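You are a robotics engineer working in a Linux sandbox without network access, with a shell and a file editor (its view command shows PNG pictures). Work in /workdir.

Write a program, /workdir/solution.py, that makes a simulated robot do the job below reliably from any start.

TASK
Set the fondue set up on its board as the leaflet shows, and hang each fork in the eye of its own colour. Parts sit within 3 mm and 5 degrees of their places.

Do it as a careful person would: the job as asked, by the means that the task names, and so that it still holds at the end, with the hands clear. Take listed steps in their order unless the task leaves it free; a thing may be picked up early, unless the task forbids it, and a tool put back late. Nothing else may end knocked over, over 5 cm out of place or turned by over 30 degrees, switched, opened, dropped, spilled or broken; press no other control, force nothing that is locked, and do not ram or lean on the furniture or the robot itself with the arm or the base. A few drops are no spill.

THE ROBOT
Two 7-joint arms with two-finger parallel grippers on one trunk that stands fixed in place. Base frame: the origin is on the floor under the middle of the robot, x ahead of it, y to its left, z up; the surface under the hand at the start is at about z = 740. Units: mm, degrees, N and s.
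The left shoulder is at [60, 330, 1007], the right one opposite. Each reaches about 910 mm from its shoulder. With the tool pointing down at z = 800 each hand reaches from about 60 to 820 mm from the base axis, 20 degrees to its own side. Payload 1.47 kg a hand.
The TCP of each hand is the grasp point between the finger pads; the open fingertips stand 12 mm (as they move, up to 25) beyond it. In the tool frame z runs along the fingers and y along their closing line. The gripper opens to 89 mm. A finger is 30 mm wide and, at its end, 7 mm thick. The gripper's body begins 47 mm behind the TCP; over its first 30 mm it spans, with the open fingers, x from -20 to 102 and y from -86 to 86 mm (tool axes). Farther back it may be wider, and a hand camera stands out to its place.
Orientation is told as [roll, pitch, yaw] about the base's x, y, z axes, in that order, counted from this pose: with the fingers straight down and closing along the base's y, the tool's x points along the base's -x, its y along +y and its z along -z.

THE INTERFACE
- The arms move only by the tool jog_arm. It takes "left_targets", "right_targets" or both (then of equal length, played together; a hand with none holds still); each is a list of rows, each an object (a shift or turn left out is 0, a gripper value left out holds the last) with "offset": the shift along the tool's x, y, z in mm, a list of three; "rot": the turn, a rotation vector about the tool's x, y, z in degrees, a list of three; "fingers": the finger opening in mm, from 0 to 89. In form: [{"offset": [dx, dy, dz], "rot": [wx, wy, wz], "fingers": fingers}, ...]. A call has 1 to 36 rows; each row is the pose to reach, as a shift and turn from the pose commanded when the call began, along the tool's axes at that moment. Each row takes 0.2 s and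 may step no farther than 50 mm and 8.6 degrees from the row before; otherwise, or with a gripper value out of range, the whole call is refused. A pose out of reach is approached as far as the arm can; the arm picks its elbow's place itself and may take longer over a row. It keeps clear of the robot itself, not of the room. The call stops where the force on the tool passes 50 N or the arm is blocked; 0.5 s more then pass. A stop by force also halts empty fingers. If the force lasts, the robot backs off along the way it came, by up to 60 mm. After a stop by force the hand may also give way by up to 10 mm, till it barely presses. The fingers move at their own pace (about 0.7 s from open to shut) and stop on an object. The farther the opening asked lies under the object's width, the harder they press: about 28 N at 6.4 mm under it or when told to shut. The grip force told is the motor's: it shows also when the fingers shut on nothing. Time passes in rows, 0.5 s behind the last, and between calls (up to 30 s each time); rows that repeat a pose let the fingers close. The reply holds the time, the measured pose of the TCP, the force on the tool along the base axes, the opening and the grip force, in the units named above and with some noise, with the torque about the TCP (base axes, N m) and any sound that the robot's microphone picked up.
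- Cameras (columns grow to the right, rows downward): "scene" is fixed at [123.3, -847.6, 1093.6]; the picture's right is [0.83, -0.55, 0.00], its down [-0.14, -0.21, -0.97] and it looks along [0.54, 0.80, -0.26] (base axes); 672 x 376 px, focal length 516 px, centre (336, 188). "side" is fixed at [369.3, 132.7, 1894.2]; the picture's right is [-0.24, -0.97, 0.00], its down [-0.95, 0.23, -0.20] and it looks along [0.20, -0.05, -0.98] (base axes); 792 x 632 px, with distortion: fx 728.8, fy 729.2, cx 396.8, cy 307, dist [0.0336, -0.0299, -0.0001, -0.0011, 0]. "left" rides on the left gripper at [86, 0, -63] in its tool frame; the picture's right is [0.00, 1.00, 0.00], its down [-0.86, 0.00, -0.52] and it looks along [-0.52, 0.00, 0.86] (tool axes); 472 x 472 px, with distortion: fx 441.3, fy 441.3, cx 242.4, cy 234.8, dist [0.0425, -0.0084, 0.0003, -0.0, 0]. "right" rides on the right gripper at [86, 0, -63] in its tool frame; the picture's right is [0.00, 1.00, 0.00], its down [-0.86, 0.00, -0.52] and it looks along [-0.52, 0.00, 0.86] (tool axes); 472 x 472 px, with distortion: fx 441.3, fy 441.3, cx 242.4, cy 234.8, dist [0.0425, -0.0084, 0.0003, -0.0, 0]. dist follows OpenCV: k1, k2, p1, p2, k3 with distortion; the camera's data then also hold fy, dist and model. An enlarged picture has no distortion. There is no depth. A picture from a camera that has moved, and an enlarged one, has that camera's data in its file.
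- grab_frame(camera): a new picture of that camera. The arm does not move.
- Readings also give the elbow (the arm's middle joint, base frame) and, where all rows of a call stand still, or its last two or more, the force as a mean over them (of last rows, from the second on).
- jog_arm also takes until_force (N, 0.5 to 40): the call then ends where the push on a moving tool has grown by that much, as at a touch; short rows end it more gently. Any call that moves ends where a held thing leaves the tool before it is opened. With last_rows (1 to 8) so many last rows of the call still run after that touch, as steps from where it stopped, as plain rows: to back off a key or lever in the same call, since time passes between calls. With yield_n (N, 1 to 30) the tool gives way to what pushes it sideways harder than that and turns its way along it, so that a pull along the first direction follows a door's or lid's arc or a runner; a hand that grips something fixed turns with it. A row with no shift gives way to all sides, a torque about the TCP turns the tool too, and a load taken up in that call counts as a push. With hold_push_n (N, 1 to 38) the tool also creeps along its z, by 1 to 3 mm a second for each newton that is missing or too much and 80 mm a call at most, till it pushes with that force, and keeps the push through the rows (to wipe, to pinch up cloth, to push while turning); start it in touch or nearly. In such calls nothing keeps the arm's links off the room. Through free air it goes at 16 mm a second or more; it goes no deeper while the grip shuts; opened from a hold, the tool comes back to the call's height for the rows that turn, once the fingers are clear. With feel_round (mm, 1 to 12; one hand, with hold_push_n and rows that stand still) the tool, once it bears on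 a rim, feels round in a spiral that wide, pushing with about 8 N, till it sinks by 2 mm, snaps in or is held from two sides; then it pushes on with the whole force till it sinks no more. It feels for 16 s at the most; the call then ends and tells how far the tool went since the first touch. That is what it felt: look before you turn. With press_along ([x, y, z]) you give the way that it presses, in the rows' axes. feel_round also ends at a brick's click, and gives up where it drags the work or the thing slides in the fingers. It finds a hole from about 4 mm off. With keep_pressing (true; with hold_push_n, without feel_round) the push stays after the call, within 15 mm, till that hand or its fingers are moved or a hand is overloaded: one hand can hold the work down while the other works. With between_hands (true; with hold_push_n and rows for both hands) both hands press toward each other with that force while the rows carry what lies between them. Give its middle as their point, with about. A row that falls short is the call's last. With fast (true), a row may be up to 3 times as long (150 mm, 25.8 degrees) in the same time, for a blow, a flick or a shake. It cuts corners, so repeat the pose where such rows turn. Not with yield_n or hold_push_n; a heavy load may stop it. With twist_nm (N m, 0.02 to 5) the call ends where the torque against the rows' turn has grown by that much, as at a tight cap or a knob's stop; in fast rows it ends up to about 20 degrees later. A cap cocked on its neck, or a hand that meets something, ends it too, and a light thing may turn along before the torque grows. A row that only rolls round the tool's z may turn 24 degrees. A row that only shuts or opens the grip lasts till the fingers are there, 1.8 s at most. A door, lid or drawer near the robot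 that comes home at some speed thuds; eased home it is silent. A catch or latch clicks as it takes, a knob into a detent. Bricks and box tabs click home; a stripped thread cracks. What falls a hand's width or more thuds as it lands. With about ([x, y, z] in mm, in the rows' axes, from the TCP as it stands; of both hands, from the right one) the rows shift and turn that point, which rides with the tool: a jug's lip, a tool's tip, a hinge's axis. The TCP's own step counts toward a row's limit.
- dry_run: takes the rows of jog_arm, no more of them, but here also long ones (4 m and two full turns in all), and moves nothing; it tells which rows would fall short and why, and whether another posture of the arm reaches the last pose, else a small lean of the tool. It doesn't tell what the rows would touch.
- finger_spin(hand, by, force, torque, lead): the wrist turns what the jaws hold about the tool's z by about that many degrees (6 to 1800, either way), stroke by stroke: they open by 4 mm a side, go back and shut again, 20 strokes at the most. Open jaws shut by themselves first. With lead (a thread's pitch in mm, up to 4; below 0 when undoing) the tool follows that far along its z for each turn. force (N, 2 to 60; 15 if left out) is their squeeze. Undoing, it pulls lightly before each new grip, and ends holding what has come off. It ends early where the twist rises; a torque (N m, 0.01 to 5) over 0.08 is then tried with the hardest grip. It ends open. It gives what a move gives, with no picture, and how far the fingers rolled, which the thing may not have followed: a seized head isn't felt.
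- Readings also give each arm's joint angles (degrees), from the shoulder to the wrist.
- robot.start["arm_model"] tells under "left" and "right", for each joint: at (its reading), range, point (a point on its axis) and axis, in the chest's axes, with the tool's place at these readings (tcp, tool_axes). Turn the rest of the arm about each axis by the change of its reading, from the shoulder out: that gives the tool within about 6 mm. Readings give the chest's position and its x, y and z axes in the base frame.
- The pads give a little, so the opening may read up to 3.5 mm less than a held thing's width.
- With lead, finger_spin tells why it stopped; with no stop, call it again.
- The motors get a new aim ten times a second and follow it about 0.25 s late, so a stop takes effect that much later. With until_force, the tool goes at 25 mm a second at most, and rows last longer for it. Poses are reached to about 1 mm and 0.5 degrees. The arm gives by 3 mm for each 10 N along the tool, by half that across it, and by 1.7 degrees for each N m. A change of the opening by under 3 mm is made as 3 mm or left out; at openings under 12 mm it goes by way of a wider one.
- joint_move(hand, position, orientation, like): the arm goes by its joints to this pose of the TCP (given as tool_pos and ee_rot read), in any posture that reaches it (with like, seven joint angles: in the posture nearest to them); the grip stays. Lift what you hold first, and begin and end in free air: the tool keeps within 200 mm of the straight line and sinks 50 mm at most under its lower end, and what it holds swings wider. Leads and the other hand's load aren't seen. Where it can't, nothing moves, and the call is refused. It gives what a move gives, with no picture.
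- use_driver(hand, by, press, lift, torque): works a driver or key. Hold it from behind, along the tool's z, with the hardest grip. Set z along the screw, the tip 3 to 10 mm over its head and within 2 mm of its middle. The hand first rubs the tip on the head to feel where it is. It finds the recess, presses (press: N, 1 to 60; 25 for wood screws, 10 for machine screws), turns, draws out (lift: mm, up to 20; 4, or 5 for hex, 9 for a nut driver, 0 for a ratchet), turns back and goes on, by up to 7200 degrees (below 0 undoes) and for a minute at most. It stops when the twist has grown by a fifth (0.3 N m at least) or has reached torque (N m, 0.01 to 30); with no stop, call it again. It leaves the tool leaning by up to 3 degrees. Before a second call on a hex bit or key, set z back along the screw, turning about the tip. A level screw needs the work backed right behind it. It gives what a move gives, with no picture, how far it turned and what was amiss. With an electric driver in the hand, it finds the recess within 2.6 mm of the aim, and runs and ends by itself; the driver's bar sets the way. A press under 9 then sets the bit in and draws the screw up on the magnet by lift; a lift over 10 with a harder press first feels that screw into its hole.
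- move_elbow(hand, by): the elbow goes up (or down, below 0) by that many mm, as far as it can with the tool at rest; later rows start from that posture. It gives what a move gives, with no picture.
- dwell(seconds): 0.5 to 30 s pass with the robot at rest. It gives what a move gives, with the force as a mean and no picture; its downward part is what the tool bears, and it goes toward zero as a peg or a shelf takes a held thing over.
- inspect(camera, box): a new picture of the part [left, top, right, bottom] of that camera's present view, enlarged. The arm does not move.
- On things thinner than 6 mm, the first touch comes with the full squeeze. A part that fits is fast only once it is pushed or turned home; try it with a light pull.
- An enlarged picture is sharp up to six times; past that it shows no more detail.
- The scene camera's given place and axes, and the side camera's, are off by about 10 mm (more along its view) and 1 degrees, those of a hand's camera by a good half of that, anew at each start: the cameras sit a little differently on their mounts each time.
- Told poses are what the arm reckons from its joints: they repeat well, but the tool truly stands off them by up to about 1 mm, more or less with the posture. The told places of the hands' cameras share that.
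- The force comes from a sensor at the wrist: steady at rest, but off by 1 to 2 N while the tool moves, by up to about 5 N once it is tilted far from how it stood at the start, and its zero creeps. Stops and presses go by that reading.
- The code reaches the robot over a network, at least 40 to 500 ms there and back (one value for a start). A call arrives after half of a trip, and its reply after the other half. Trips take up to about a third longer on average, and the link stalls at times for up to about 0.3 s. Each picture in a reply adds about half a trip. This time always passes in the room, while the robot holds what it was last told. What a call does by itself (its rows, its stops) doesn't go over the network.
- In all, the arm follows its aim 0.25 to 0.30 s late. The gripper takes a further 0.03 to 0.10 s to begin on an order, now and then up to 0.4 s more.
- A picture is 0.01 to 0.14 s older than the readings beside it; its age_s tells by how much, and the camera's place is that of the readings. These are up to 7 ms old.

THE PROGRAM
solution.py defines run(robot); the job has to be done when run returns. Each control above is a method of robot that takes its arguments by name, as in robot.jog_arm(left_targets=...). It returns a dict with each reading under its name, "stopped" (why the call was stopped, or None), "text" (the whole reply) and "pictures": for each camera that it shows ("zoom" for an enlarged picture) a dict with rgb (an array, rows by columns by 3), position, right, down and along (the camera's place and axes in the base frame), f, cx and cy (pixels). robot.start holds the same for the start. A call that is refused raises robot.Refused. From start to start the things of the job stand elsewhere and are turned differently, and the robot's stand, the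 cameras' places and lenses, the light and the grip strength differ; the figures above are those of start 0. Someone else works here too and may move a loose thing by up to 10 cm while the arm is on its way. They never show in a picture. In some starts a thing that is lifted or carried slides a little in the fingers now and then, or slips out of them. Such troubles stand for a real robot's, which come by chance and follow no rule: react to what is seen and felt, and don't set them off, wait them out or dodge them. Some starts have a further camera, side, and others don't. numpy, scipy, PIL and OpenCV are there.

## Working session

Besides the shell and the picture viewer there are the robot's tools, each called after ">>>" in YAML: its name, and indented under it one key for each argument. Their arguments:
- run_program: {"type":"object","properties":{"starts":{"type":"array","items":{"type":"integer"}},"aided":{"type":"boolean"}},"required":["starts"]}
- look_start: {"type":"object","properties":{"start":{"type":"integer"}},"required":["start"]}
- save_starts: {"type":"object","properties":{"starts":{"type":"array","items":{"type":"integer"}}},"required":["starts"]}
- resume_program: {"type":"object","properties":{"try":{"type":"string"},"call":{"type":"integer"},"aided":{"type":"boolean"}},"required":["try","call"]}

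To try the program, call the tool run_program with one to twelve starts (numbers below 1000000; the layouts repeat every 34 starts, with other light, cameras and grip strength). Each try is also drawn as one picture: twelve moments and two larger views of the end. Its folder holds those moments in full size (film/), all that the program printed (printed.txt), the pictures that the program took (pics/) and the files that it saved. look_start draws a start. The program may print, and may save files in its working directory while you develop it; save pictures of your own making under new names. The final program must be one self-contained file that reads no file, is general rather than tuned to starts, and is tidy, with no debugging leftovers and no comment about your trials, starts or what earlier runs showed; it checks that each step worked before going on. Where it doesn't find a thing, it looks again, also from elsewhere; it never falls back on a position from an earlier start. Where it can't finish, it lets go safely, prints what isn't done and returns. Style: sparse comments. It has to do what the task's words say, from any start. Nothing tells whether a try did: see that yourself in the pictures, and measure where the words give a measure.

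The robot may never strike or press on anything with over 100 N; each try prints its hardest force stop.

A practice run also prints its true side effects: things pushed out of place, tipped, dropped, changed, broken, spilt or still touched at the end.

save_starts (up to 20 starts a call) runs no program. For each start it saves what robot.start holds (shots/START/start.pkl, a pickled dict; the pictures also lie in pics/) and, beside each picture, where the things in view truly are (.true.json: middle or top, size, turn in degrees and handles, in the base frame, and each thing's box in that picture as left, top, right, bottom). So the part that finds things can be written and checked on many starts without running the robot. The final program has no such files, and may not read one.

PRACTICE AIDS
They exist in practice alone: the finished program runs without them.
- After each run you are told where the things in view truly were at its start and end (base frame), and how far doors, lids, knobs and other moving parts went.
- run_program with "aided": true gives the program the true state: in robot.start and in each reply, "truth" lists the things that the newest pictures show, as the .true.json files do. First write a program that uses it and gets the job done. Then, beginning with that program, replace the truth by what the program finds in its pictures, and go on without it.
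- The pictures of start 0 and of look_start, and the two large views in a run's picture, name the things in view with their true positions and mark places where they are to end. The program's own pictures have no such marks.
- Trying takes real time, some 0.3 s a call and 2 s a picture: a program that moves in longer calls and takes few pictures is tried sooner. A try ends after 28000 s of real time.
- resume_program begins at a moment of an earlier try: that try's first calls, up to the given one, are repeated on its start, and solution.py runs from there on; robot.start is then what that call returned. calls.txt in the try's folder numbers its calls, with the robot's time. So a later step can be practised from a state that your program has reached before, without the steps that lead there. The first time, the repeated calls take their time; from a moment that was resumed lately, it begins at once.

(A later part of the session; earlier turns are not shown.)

```bash
cd /workdir; sed -n 4,34p runs/020_start58/out.txt | cut -c1-150; sed -n '/def find(self/,/def confirm/p' src/f_job.py
```

```text
[92 444s] brink [np.float64(324.0), np.float64(324.0)] leaflet [780.8  22.9] missing ['snuffer'] 
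[102 463s]   examine snuffer 4 [ 699. -510.  753.] e1.09 p0.71 lean 129 err[-9.4 -0.4 31. ] 
[102 463s]   found snuffer loose rel [569.4  95.5 -34. ] lean 129.0 yaw -88.0 err[-9.4 -0.4 31. ] 
[102 463s] snuffer right tilt 11 margin 30
[107 476s]   confirm 0.75/0.85 err[-9.8 -0.3 31. ]
[109 478s]   confirm 0.77/0.87 err[-10.1   0.1  31. ]
[112 484s]   picked gap 37.4 force 21.5
[118 504s]   set down snuffer [ 580.  -510.   769.9] lean 129
[130 522s]   examine snuffer 3 [ 571. -511.  753.] e0.66 p0.74 lean 129 err[ 9.4 -0.1 33. ] 
[139 535s]   examine snuffer 1 [ 482. -380.  773.] e0.79 p0.74 lean 112 err[-87.9 132.9  52.8] 
[139 535s]   found snuffer loose rel [ 433.9 -110.6  -14.2] lean 112.1 yaw 174.4 err[-87.9 132.9  52.8] 
[139 535s] snuffer right tilt 72 margin 18
[143 542s]   confirm 0.51/0.77 err[-75.2 127.2  52.8]
[145 544s]   SETBACK look snuffer in confirm: it is not as it was 0.32/0.83
[159 567s]   examine snuffer 2 [ 571. -511.  753.] e0.65 p0.75 lean 129 err[ 9.2  0.1 33. ] 
[168 581s]   examine snuffer 2 [ 480. -378.  773.] e0.75 p0.74 lean 110 err[-77.9 132.5  50.8] 
[168 581s]   found snuffer loose rel [ 434.3 -100.6  -16.2] lean 110.2 yaw 174.5 err[-77.9 132.5  50.8] 
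[168 581s] snuffer right tilt 70 margin 22
[172 591s]   confirm 0.48/0.83 err[-69.1 128.1  50.8]
[174 593s]   SETBACK look snuffer in confirm: it is not as it was 0.31/0.90
[188 615s]   examine snuffer 2 [ 572. -511.  753.] e0.66 p0.75 lean 129 err[ 9.2  0.1 33. ] 
[197 630s]   examine snuffer 1 [ 478. -378.  773.] e0.72 p0.76 lean 109 err[-78.5 132.1  53.6] 
[197 630s]   found snuffer loose rel [ 434.8 -101.2  -13.4] lean 109.1 yaw 176.3 err[-78.5 132.1  53.6] 
[197 630s] snuffer right tilt 69 margin 30
[201 640s]   confirm 0.46/0.83 err[-69.9 126.4  53.6]
[203 642s]   SETBACK look snuffer in confirm: it is not as it was 0.32/0.90
[217 663s]   examine snuffer 2 [ 571. -511.  753.] e0.64 p0.76 lean 129 err[ 9.1 -0.2 33. ] 
[226 677s]   examine snuffer 1 [ 483. -379.  773.] e0.67 p0.77 lean 107 err[-77.6 133.4  53.8] 
[238 698s]   examine snuffer 1 [ 538. -238.  773.] e0.77 p0.75 lean 118 err[-42.7 289.1  32.9] 
[238 698s]   found snuffer loose rel [278.2 -63.8 -34.1] lean 117.9 yaw 174.6 err[-42.7 289.1  32.9] 
[238 698s]   SETBACK find snuffer in transfer: no hand can take it to its place 
    def find(self, thing, hints):
        """Looks for a thing until there is no doubt; if doubt remains, the likeliest finding is taken."""
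        best = None
        for finding in filter(None, self.findings(thing, hints)):
            if best is None or finding.seen.edges > best.seen.edges:
                best = finding
            if best.seen.edges > thing.kind.sure:
                break
        if best is None:
            raise Setback("it is not to be seen")
        if not self.settle(thing, best.seen.pose, best.board):
            self.note(thing, best.seen.pose, best.looks, best.views)

    def findings(self, thing, hints):
        """Examines the thing's place, what may be it round the hints, and then what may be it all over the table."""
        kind, place, tried = thing.kind, self.board @ thing.place, []
        if any(offset(hint, place) < 110 for hint in hints):
            yield self.examine(thing, [(turned_like(place, hints[-1], kind.period), kind.shape.bare)])
        for view in itertools.chain(self.views_round(hints), self.station_views(STATIONS + MORE_STATIONS)):
            sightings = [(seen.quality + 0.1 * self.borne(thing, seen.pose), seen.pose, looks)
                         for rest, looks in self.rests(thing) for seen in search(view, looks, rest, 2, self.taken())
                         if seen.edges > 0.37 and self.possible(thing, seen.pose)]
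            guesses = [guess for merit, *guess in sorted(sightings, key=lambda entry: -entry[0]) if merit > 0.64]
            for middle in [kind.middle(pose) for pose, _ in guesses[:4]]:
                if all(length(middle - other) > 30 for other in tried):
                    tried.append(middle)
                    here = [guess for guess in guesses if length(kind.middle(guess[0]) - middle) <= 30]
                    with suppress(OutOfReach):
                        yield self.examine(thing, here, [view])

    def examine(self, thing, guesses, earlier=()):
        """Looks from two sides at guesses (pose, looks) for one spot; gives a finding if the thing may be there."""
        pose, looks = guesses[0]
        kind, board = thing.kind, self.board
        target, distance = kind.middle(pose), 230 + 0.5 * kind.sweep
        first = self.view_of(target, distance, None, -45, 58)
        views = [*earlier, first, self.view_of(target, distance, [first.hand], 45, 58)]
        if offset(pose, board @ thing.place) < 40:
            board = self.measure_board(views[-1], [(looks, pose)])
            others = [(looks, pose)] + self.placed(board)
            board = at_height(refine(views[-2:], BOARD, board, (3, 3, 3, 0, 0, 0.5), frame(target), others), TABLE)
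        others, bare = [(self.scene(), board)], kind.shape.bare
        free = locate(views, looks, pose, kind.centre, 35 if earlier else 6, others)
        roughs = [free] + [guess[0] for guess in guesses]
        fits = [(1, *fit) for rough in roughs for fit in self.at_rest(views, thing, rough, others)]
        if self.borne(thing, free) and not any(alike(fit[1], free, kind.centre, 6, 2.5) for fit in fits):
            fits.append((0.8 if kind.rod else 0.9, free, looks.bare))
        fits = [(weight * sum(view.evidence(bare, fit, others) for view in views), agreement(views, own.bare, fit, others), own)
                for weight, fit, own in fits if self.possible(thing, fit)]
        fits = [fit for fit in fits if fit[1].edges > 0.8 * kind.sure and fit[1].quality > 0.6]
        if not fits:
            return None
        _, seen, looks = max(fits, key=lambda fit: fit[0])
        return Finding(replace(seen, pose=self.oriented(views, kind, kind.unrolled(seen.pose))), looks, board, views)

    def at_rest(self, views, thing, rough, others):
        """(pose, looks) for each usual way of lying that is near the rough pose."""
        kind, place = thing.kind, self.board @ thing.place
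        for rest, looks in self.rests(thing):
            pose = standing(*(rough @ shift(z=kind.centre))[:2, 3], 0, yaw_of(kind.unrolled(rough))) @ rest
            sunk = offset(pose, place) < 10 and 1 < place[2, 3] - pose[2, 3] < 10
            if alike(pose, rough, kind.centre, 6, 12) and not sunk:
                pose = track(views[-1], looks, pose, level(looks, 4, 2), level(looks, 2, 2), others=others).pose
                yield refine(views, looks, pose, level(looks, 2, 2), frame(kind.middle(pose)), others), looks

    def borne(self, thing, pose):
        """Whether the thing could rest so: not in the table, and not in the air."""
        kind = thing.kind
        axis, girth = kind.axis(pose, 12), (2 if kind.hangs else kind.radius) * np.sin(np.radians(lean_of(pose)))
        heights = axis[:, 2] - girth - TABLE
        propped = room_gaps(axis, kind.radius, self.obstacles(but=thing)).min() < 8
        return heights.min() > -4 - girth / 2 and (propped or (heights.max() < 12 if kind.rod else heights.min() < 5))

    def possible(self, thing, pose):
        """Whether the pose is over the table, and not that of a like thing, a fixture or a picture on the leaflet."""
        kind, (board, _, *others) = thing.kind, self.fixtures()
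        middle, axis = kind.middle(pose), kind.axis(pose, 12)
        if (middle[0] < self.hands[0].brink - 25 or room_gaps(axis + (0, 0, 5), 0, [board]).min() <= 0
                or room_gaps(middle[None], min(9, kind.radius - 6), others)[0] <= 0):
            return False
        return not any(other is not thing and other.kind is kind and self.pose_of(other) is not None
                       and length(kind.middle(self.pose_of(other)) - middle) < 10 for other in self.things)

    def confirm(self, view, thing, span):
```

```bash
cd /workdir && ls && wc -l src/* && cat build.sh && cat src/a_base.py src/b_arm.py
```

```text
build.sh
dev
pics
runs
shots
solution.py
src
start0
  130 src/a_base.py
  345 src/b_arm.py
  432 src/c_vision.py
  112 src/d_shapes.py
  204 src/e_things.py
  667 src/f_job.py
 1890 total
#!/bin/bash
cd /workdir; cat src/a_base.py src/b_arm.py src/c_vision.py src/d_shapes.py src/e_things.py src/f_job.py > solution.py
[ "$1" = dev ] && cat dev/hook.py >> solution.py
python -c "import solution"
"""Sets up the fondue set on its board and hangs each fork in the eye of its colour.

Lengths are in mm and angles in degrees. Poses are 4 x 4 matrices in the base frame.
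"""
import itertools
from contextlib import suppress
from dataclasses import dataclass, field, replace
from functools import cached_property, partial

import cv2
import numpy as np
from scipy.optimize import least_squares
from scipy.spatial.transform import Rotation

TABLE = 740.0


class Setback(Exception):
    """A step did not work; it may be tried again."""


class OutOfReach(Setback):
    """An arm does not get where it should; it has not touched anything."""


# ---------------------------------------------------------------- poses

def frame(position=(0, 0, 0), rotation=None):
    pose = np.eye(4)
    pose[:3, 3] = position
    if rotation is not None:
        pose[:3, :3] = rotation
    return pose


def shift(x=0.0, y=0.0, z=0.0):
    return frame((x, y, z))


def turn(axis, angle):
    c, s = np.cos(np.radians(angle)), np.sin(np.radians(angle))
    i, j = {"x": (1, 2), "y": (2, 0), "z": (0, 1)}[axis]
    pose = np.eye(4)
    pose[i, i], pose[i, j], pose[j, i], pose[j, j] = c, -s, s, c
    return pose


def nudge(sixes):
    """The pose for a shift and a rotation vector, or a stack of poses for a stack of them."""
    poses = np.tile(np.eye(4), sixes.shape[:-1] + (1, 1))
    poses[..., :3, :3] = Rotation.from_rotvec(sixes[..., 3:], degrees=True).as_matrix()
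    poses[..., :3, 3] = sixes[..., :3]
    return poses


def as_six(pose):
    return np.r_[pose[:3, 3], Rotation.from_matrix(pose[:3, :3]).as_rotvec(degrees=True)]


def standing(x, y, z, yaw=0.0):
    return shift(x, y, z) @ turn("z", yaw)


def pointing(bearing, tilt):
    """Fingers down, then tilted towards the bearing; the camera is on that side."""
    return turn("z", bearing) @ turn("y", -tilt) @ turn("x", 180)


def at_height(pose, z):
    return shift(z=z - pose[2, 3]) @ pose


def inverse(pose):
    return np.linalg.inv(pose)


def apply(pose, points):
    return np.asarray(points, float) @ np.swapaxes(pose[..., :3, :3], -1, -2) + pose[..., None, :3, 3]


def yaw_of(pose):
    return np.degrees(np.arctan2(-pose[0, 1], pose[1, 1]))


def lean_of(pose):
    return np.degrees(np.arccos(np.clip(pose[2, 2], -1, 1)))


def lies(pose):
    return lean_of(pose) > 40


def unrolled(pose):
    """The pose turned about its own z so that its x points as far up as it can."""
    return pose @ turn("z", np.degrees(np.arctan2(pose[2, 1], pose[2, 0])))


def wrap(angle, period=360.0):
    return (angle + period / 2) % period - period / 2


def length(vectors):
    return np.linalg.norm(vectors, axis=-1)


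def unit(vectors):
    return vectors / (length(vectors)[..., None] + 1e-9)


def apart(a, b):
    six = as_six(inverse(a) @ b)
    return length(six[:3]), length(six[3:])


def offset(a, b):
    """Level distance between two poses."""
    return length(a[:2, 3] - b[:2, 3])


def between(a, b, shares):
    """Poses on the straight way from a to b; both may be stacks of poses."""
    shares = np.asarray(shares, float)[:, None]
    spin = Rotation.from_matrix(np.swapaxes(a[..., :3, :3], -1, -2) @ b[..., :3, :3]).as_rotvec()
    spins = spin[..., None, :] * shares
    poses = np.zeros(spins.shape[:-1] + (4, 4))
    turns = Rotation.from_rotvec(spins.reshape(-1, 3)).as_matrix().reshape(spins.shape + (3,))
    poses[..., :3, :3] = a[..., None, :3, :3] @ turns
    poses[..., 3] = a[..., None, :, 3] + (b - a)[..., None, :, 3] * shares
    return poses


# ---------------------------------------------------------------- arms

FINGERS_DOWN = np.diag([-1.0, 1.0, -1.0])
AMPLE = 30.0  # a margin beyond this earns a plan nothing more
FINGER_BALLS = 12


def fingertip(opening):
    """How far the fingertips stand beyond the TCP."""
    return np.interp(opening, (0, 12, 30, 47, 60, 75, 89), (24.1, 24.8, 24.4, 23.1, 20.8, 17.1, 12.4))


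def tool_balls(opening):
    """Balls (x, y, z, radius) that cover the gripper; the fingers' come first."""
    tip, half = fingertip(opening), opening / 2
    finger = ((11.5, 3.5, 4, 4), (8, 7, 21, 8), (6, 11, 42, 11))
    balls = [(i * x, j * (half + y), tip - z, r) for x, y, z, r in finger for i in (1, -1) for j in (1, -1)]
    balls += [(0, j * (30 + 0.42 * opening), -62, 21) for j in (1, -1)]
    balls += [(0, 0, -68, 22), (0, 28, -105, 38), (0, -28, -105, 38), (-42, 0, -100, 30),
              (88, 0, -66, 22), (56, 0, -98, 16), (0, 0, -165, 48), (0, 0, -240, 52)]
    return np.array(balls)


def prism(pose, top, radius=0.0, half=(0.0, 0.0), lean=0.0):
    """An obstacle that rises from the table: a rounded rectangle, which may lean along its x."""
    return np.array([pose[0, 3], pose[1, 3], np.radians(yaw_of(pose)), *half, radius, top, lean])


def rod(a, b, radius, top):
    way = (b - a)[:2]
    return np.array([*(a + b)[:2] / 2, np.arctan2(way[1], way[0]), length(way) / 2, 0, radius, top, 0])


def room_gaps(centres, radii, obstacles):
    x, y, z = np.moveaxis(centres.astype(np.float32), -1, 0)
    gaps = np.full(x.shape, 500, np.float32)
    for cx, cy, yaw, half_x, half_y, radius, top, lean in np.float32(obstacles):
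        c, s, dx, dy = np.cos(yaw), np.sin(yaw), x - cx, y - cy
        u = np.abs(c * dx + s * dy - lean * (np.minimum(z, top) - TABLE)) - half_x
        v = np.abs(c * dy - s * dx) - half_y
        side = np.hypot(np.maximum(u, 0), np.maximum(v, 0)) - radius
        gaps = np.minimum(gaps, np.hypot(np.maximum(side, 0), np.maximum(z - top, 0)))
    return gaps - radii


def tool_gap(poses, opening, obstacles):
    """Clearance of the gripper. The fingers are meant to come near things, and so count less."""
    balls = tool_balls(opening)
    centres = apply(poses, balls[:, :3])
    gaps = room_gaps(centres, balls[:, 3], obstacles)
    body = np.minimum(gaps, centres[..., 2] - balls[:, 3] - TABLE)[..., FINGER_BALLS:]
    return np.minimum(4 * gaps[..., :FINGER_BALLS].min(-1), 1.5 * body.min(-1))


def segment_gaps(points, a, b):
    along = np.clip(((points - a) * (b - a)).sum(-1) / ((b - a) ** 2).sum(-1), 0, 1)
    return length(points - a - along[..., None] * (b - a))


class Chain:
    """The joints of one arm; every method takes a batch of postures (radians)."""

    def __init__(self, model, chest):
        self.zero = np.radians(model["at"])
        self.low, self.high = np.radians(model["range"]).T
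        self.points = apply(chest, model["point"])
        self.axes = unit(np.array(model["axis"]) @ chest[:3, :3].T)
        self.tool = chest @ frame(model["tcp"], Rotation.from_matrix(np.transpose(model["tool_axes"])).as_matrix())
        self.skews = [np.cross(np.eye(3), axis) for axis in self.axes]

    def forward(self, q):
        spin, move = np.tile(np.eye(3), (len(q), 1, 1)), np.zeros((len(q), 3))
        axes, joints = np.zeros((2, len(q), 7, 3))
        for i, skew in enumerate(self.skews):
            axes[:, i], joints[:, i] = spin @ self.axes[i], spin @ self.points[i] + move
            angle = (q[:, i] - self.zero[i])[:, None, None]
            spin = spin @ (np.eye(3) + np.sin(angle) * skew + (1 - np.cos(angle)) * (skew @ skew))
            move = joints[:, i] - spin @ self.points[i]
        poses = np.tile(np.eye(4), (len(q), 1, 1))
        poses[:, :3, :3], poses[:, :3, 3] = spin @ self.tool[:3, :3], spin @ self.tool[:3, 3] + move
        jacobians = np.concatenate([np.cross(axes, poses[:, None, :3, 3] - joints) / 1000, axes], 2)
        return poses, np.swapaxes(jacobians, 1, 2), joints

    def solve(self, q, goals, steps):
        """Least joint motion towards the goals, which is also how the arm follows rows."""
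        for _ in range(steps):
            poses, jac, _ = self.forward(q)
            spins = goals[..., :3, :3] @ np.swapaxes(poses[:, :3, :3], 1, 2)
            error = np.c_[(goals[..., :3, 3] - poses[:, :3, 3]) / 1000, Rotation.from_matrix(spins).as_rotvec()]
            back = np.swapaxes(jac, 1, 2)
            step = (back @ np.linalg.solve(jac @ back + 1e-5 * np.eye(6), error[..., None]))[..., 0]
            q = np.clip(q + step / np.maximum(1, np.abs(step).max(1, keepdims=True) / 0.5), self.low, self.high)
        return q, length(error) < 2e-3

    def limb_balls(self, joints):
        elbow, wrist = joints[:, 3:4], joints[:, 4:5]
        shares = np.array([0, 0.3, 0.55, 0.8, 1])[:, None]
        return elbow + (wrist - elbow) * shares, np.array([62, 70, 60, 45, 50.0])

    def own_gap(self, poses, joints, balls):
        """Clearance of the wrist, the gripper and its load from the rest of this arm."""
        limbs, radii = self.limb_balls(joints)
        centres = np.concatenate([apply(poses, balls[:, :3]), limbs[:, 3:]], 1)
        radii = np.r_[balls[:, 3], radii[3:]]
        shoulder = joints[:, :1]
        foot = segment_gaps(centres, shoulder - (0, 0, 300), shoulder) - radii - 68
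        upper = segment_gaps(centres, shoulder, joints[:, 2:3]) - radii - 55
        fore = segment_gaps(centres, joints[:, 3:4], joints[:, 4:5]) - radii - 42
        fore = fore[:, :-2][:, balls[:, 2] > -150]
        return np.minimum(np.minimum(foot, upper).min(1), fore.min(1))

    def margin(self, q, opening, obstacles):
        poses, jac, joints = self.forward(q)
        limits = np.degrees(np.minimum(q - self.low, self.high - q).min(1))
        ease = np.sqrt(np.abs(np.linalg.eigvalsh(jac @ np.swapaxes(jac, 1, 2))[:, 0]))
        limbs, radii = self.limb_balls(joints)
        room = room_gaps(limbs, radii, obstacles).min(1)
        above = (limbs[..., 2] - radii).min(1) - TABLE - 80
        own = self.own_gap(poses, joints, tool_balls(opening))
        return np.min([2.5 * limits, 450 * ease, room - 10, above, own], 0)


@dataclass
class Plan:
    hand: "Hand"
    choice: object
    posture: np.ndarray
    margin: float = 0.0
    score: float = 0.0


class Hand:
    """One arm with its gripper and camera."""

    def __init__(self, robot, readings, name):
        self.robot, self.readings, self.name = robot, readings, name
        self.side = 1 if name == "left" else -1
        chest = frame(readings["chest position"], np.transpose(readings["chest axes"]))
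        self.chain = Chain(readings["arm_model"][name], chest)
        self.shoulder = self.chain.points[0]
        self.aim = self.pose
        self.opening = self.gap
        self.width = 0.0  # of what it is meant to hold
        self.mount = np.eye(4)
        self.balance = np.ones(3, np.float32)
        self.other = None
        self.brink = 0.0  # x of the table's front edge; loads stay beyond it

    @property
    def pose(self):
        spin = Rotation.from_euler("xyz", self.readings[f"{self.name}_ee_rot"], degrees=True).as_matrix()
        return frame(self.readings[f"{self.name}_tool_pos"], spin @ FINGERS_DOWN)

    @property
    def posture(self):
        return np.radians(self.readings[f"{self.name}_joint angles"])

    @property
    def gap(self):
        return self.readings[f"{self.name}_finger_gap"]

    @property
    def holds(self):
        return self.opening == 0 and abs(self.gap - self.width) < 4.5

    def bearing(self, pose):
        return np.degrees(np.arctan2(pose[1, 3] - self.shoulder[1], pose[0, 3] - self.shoulder[0]))

    def call(self, control, **arguments):
        try:
            reply = getattr(self.robot, control)(**arguments)
        except self.robot.Refused as refusal:
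            raise Setback(f"{control} was refused: {refusal}") from None
        self.readings.update({key: value for key, value in reply.items() if key.startswith(("left_", "right_"))})
        return reply

    def follow(self, poses, **options):
        """Runs through the poses; gives why it stopped, or None."""
        size = 36 if options else 22
        for first in range(0, len(poses), size):
            batch = poses[first:first + size]
            sixes = [as_six(inverse(self.aim) @ pose) for pose in batch]
            rows = [{"offset": six[:3].tolist(), "rot": six[3:].tolist()} for six in sixes]
            stopped = self.call("jog_arm", **{f"{self.name}_targets": rows}, **options)["stopped"]
            self.aim = batch[-1]
            if stopped:
                self.aim = self.pose
                return stopped
        return None

    def move(self, *goals, pace=40.0):
        """Straight moves through free air."""
        poses = [self.aim]
        for goal in goals:
            distance, angle = apart(poses[-1], goal)
            count = int(1.3 * max(distance / pace, angle / min(8, pace / 4))) + 1
            shares = np.arange(1, count + 1) / count
            poses += list(between(poses[-1], goal, shares - 0.045 * np.sin(2 * np.pi * shares)))
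        stopped = self.follow(poses[1:] + [poses[-1]] * 2)
        distance, angle = apart(self.pose, goals[-1])
        if stopped:
            raise Setback(stopped)
        if distance > 6 or angle > 3:
            self.aim = self.pose
            raise OutOfReach(f"the {self.name} hand fell short by {distance:.0f} mm and {angle:.0f} degrees")
        self.aim = between(self.aim, self.pose, [0.3])[0]

    def feel(self, goal, force, pace=2.0):
        """A slow straight move that ends at a touch; tells whether it touched."""
        distance, angle = apart(self.aim, goal)
        count = int(max(distance / pace, angle / 2)) + 1
        poses = list(between(self.aim, goal, np.arange(1, count + 1) / count))
        return self.follow(poses + [goal] * 2, until_force=force) is not None

    def look(self, box=None):
        if box is None:
            return View(self.call("grab_frame", camera=self.name)["pictures"][self.name], self)
        return View(self.call("inspect", camera=self.name, box=box)["pictures"]["zoom"], self)

    def fingers(self, opening):
        self.opening = float(np.clip(opening, 0, 89))
        self.call("jog_arm", **{f"{self.name}_targets": [{"fingers": self.opening}]})

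    def seeds(self, goals):
        """Postures from which to search for each goal: the elbow swung both ways, the wrist both ways."""
        bearings = np.arctan2(goals[:, 1, 3] - self.shoulder[1], goals[:, 0, 3] - self.shoulder[0])
        rolls = bearings - np.arctan2(goals[:, 1, 0], goals[:, 0, 0])
        shapes = [(-0.9 * swing, -0.2, swing, 1.9, flip, 1.1 if flip == 0 else -0.8, flip)
                  for swing in (0, 0.6, -0.6, 1.3, -1.3) for flip in (0, 2.6, -2.6)]
        q = np.tile(shapes, (len(goals), 1, 1))
        q[..., 0] += bearings[:, None]
        q[..., 6] = wrap(q[..., 6] + rolls[:, None], 2 * np.pi)
        return np.concatenate([np.clip(q, self.chain.low, self.chain.high),
                               np.tile(self.posture, (len(goals), 1, 1))], 1)

    def rate(self, paths, opening, obstacles):
        """For each path of poses: the best posture to begin with, and the least margin along it."""
        seeds = self.seeds(paths[:, 0])
        owner = np.repeat(np.arange(len(paths)), seeds.shape[1])
        first, reached = self.chain.solve(seeds.reshape(-1, 7), paths[owner, 0], 16)
        q, margins = first.copy(), np.where(reached, AMPLE, -1.0)
        for step in range(paths.shape[1]):
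            live = margins > 0
            if not live.any():
                break
            q[live], reached = self.chain.solve(q[live], paths[owner[live], step], 4)
            margins[live] = np.minimum(margins[live], np.where(reached, self.chain.margin(q[live], opening, obstacles), -1))
        detour = length(first - self.posture) + 2 * np.abs(first[:, 2]) + np.abs(first[:, 4])
        best = (margins - 0.8 * detour).reshape(len(paths), -1).argmax(1) + np.arange(len(paths)) * seeds.shape[1]
        return first[best], margins[best], 0.8 * detour[best]

    def way_gap(self, q, load, obstacles):
        poses, _, joints = self.chain.forward(q)
        balls = np.vstack([tool_balls(max(self.opening, self.gap)), load])
        limbs, radii = self.chain.limb_balls(joints)
        centres, radii = np.concatenate([apply(poses, balls[:, :3]), limbs], 1), np.r_[balls[:, 3], radii]
        room = np.minimum(room_gaps(centres, radii, obstacles), centres[..., 2] - radii - TABLE - 60)
        headroom = np.maximum(1330 - centres[..., 2], 620 - centres[..., 0]) + 60 - radii
        other = (length(centres[:, :, None] - self.other.balls()[:, :3]) - self.other.balls()[:, 3]).min(2) - radii
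        over = apply(poses, load[:, :3])[..., 0].min(1, initial=1000) - self.brink
        return np.min([*np.min([room, headroom, other], 2), over, self.chain.own_gap(poses, joints, balls) + 20], 0)

    def balls(self):
        poses, _, joints = self.chain.forward(self.posture[None])
        tool, (limbs, radii) = tool_balls(89)[FINGER_BALLS - 4:], self.chain.limb_balls(joints)
        return np.vstack([np.c_[apply(poses[0], tool[:, :3]), tool[:, 3]], np.c_[limbs[0], radii],
                          np.r_[self.shoulder, 80], np.r_[joints[0, :3:2].mean(0), 70]])

    def travel(self, goal, obstacles, load=np.zeros((0, 4))):
        """Goes to a posture by the joints, round the obstacles."""
        start, shares = self.posture, np.linspace(0, 1, 13)[:, None]
        wanted = min(40, self.way_gap(np.array([start, goal]), load, obstacles).min() - 4)
        random = np.random.default_rng(0)
        routes = []
        for spread in (0, 0.25, 0.5, 0.8):
            vias = (start + goal) / 2 + spread * random.normal(size=(90 if spread else 1, 7))
            vias = np.clip(vias, self.chain.low + 0.1, self.chain.high - 0.1)[:, None]
            ways = np.concatenate([start + (vias - start) * shares, vias + (goal - vias) * shares[1:]], 1)
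            gaps = self.way_gap(ways.reshape(-1, 7), load, obstacles).reshape(len(ways), -1).min(1)
            lengths = length(np.diff(ways, axis=1)).sum(1)
            routes += [(min(gap, wanted), -far, way) for gap, far, way in zip(gaps, lengths, ways)]
            gap, _, way = max(routes, key=lambda route: route[:2])
            if gap >= wanted:
                break
        if gap < min(15, wanted):
            raise OutOfReach(f"the {self.name} arm has no free way")
        self.hop(way)

    def hop(self, way):
        poses = self.chain.forward(way)[0]
        line = np.linspace(0, 1, len(way))[:, None]
        straight = np.abs(way - way[0] - (way[-1] - way[0]) * line).max() < 0.03
        bulge = segment_gaps(poses[:, :3, 3], poses[0, :3, 3], poses[-1, :3, 3] + 0.01).max()
        sag = min(poses[0, 2, 3], poses[-1, 2, 3]) - poses[:, 2, 3].min()
        if len(way) < 3 or (straight and bulge < 90 and sag < 25):
            angles = Rotation.from_matrix(poses[-1, :3, :3] @ FINGERS_DOWN).as_euler("xyz", degrees=True)
            try:
                stopped = self.call("joint_move", hand=self.name, position=poses[-1, :3, 3].tolist(),
                                    orientation=angles.tolist(), like=np.degrees(way[-1]).tolist())["stopped"]
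            except Setback:
                if len(way) < 3:
                    return self.move(poses[-1])
            else:
                self.aim = self.pose if stopped else poses[-1]
                if stopped:
                    raise Setback(stopped)
                return
        self.hop(way[:len(way) // 2 + 1])
        self.hop(way[len(way) // 2:])


def worth(margin):
    return np.minimum(margin, AMPLE) - 2 * np.maximum(0, 10 - margin)


def choose(options, steps, opening, obstacles):
    """The best plan among options (cost, hand, choice, key poses); None if none will do."""
    best = None
    for hand in dict.fromkeys(option[1] for option in options):
        own = [option for option in options if option[1] is hand]
        keys = np.array([option[3] for option in own])
        stretch = length(apply(keys, [(0, 0, -247)])[..., 0, :] - hand.shoulder).max(1)
        near = np.flatnonzero(stretch < 712)
        if not len(near):
            continue
        keys = keys[near]
        legs = [between(keys[:, i], keys[:, i + 1], np.arange(1, n + 1) / n) for i, n in enumerate(steps)]
        paths = np.concatenate([keys[:, :1]] + legs, 1)
        around = obstacles + [prism(frame(hand.other.shoulder), hand.other.shoulder[2] + 200, 110)]
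        gaps = tool_gap(paths, opening, around).min(1)
        costs = np.array([own[i][0] for i in near])
        hopes = worth(gaps) + worth((716 - stretch[near]) * 1.2) - costs
        order = [i for i in np.argsort(-hopes, kind="stable") if gaps[i] > 2]
        for first in range(0, min(len(order), 320), 40):
            batch = order[first:first + 40]
            if best and best.score + 6 >= hopes[batch[0]]:
                break
            postures, margins, detours = hand.rate(paths[batch], opening, around)
            for i, posture, margin, detour in zip(batch, postures, margins, detours):
                score = worth(gaps[i]) + worth(margin) - costs[i] - detour
                if margin > 2 and (best is None or score > best.score):
                    best = Plan(hand, own[near[i]][2], posture, min(margin, gaps[i]), score)
    return best
```

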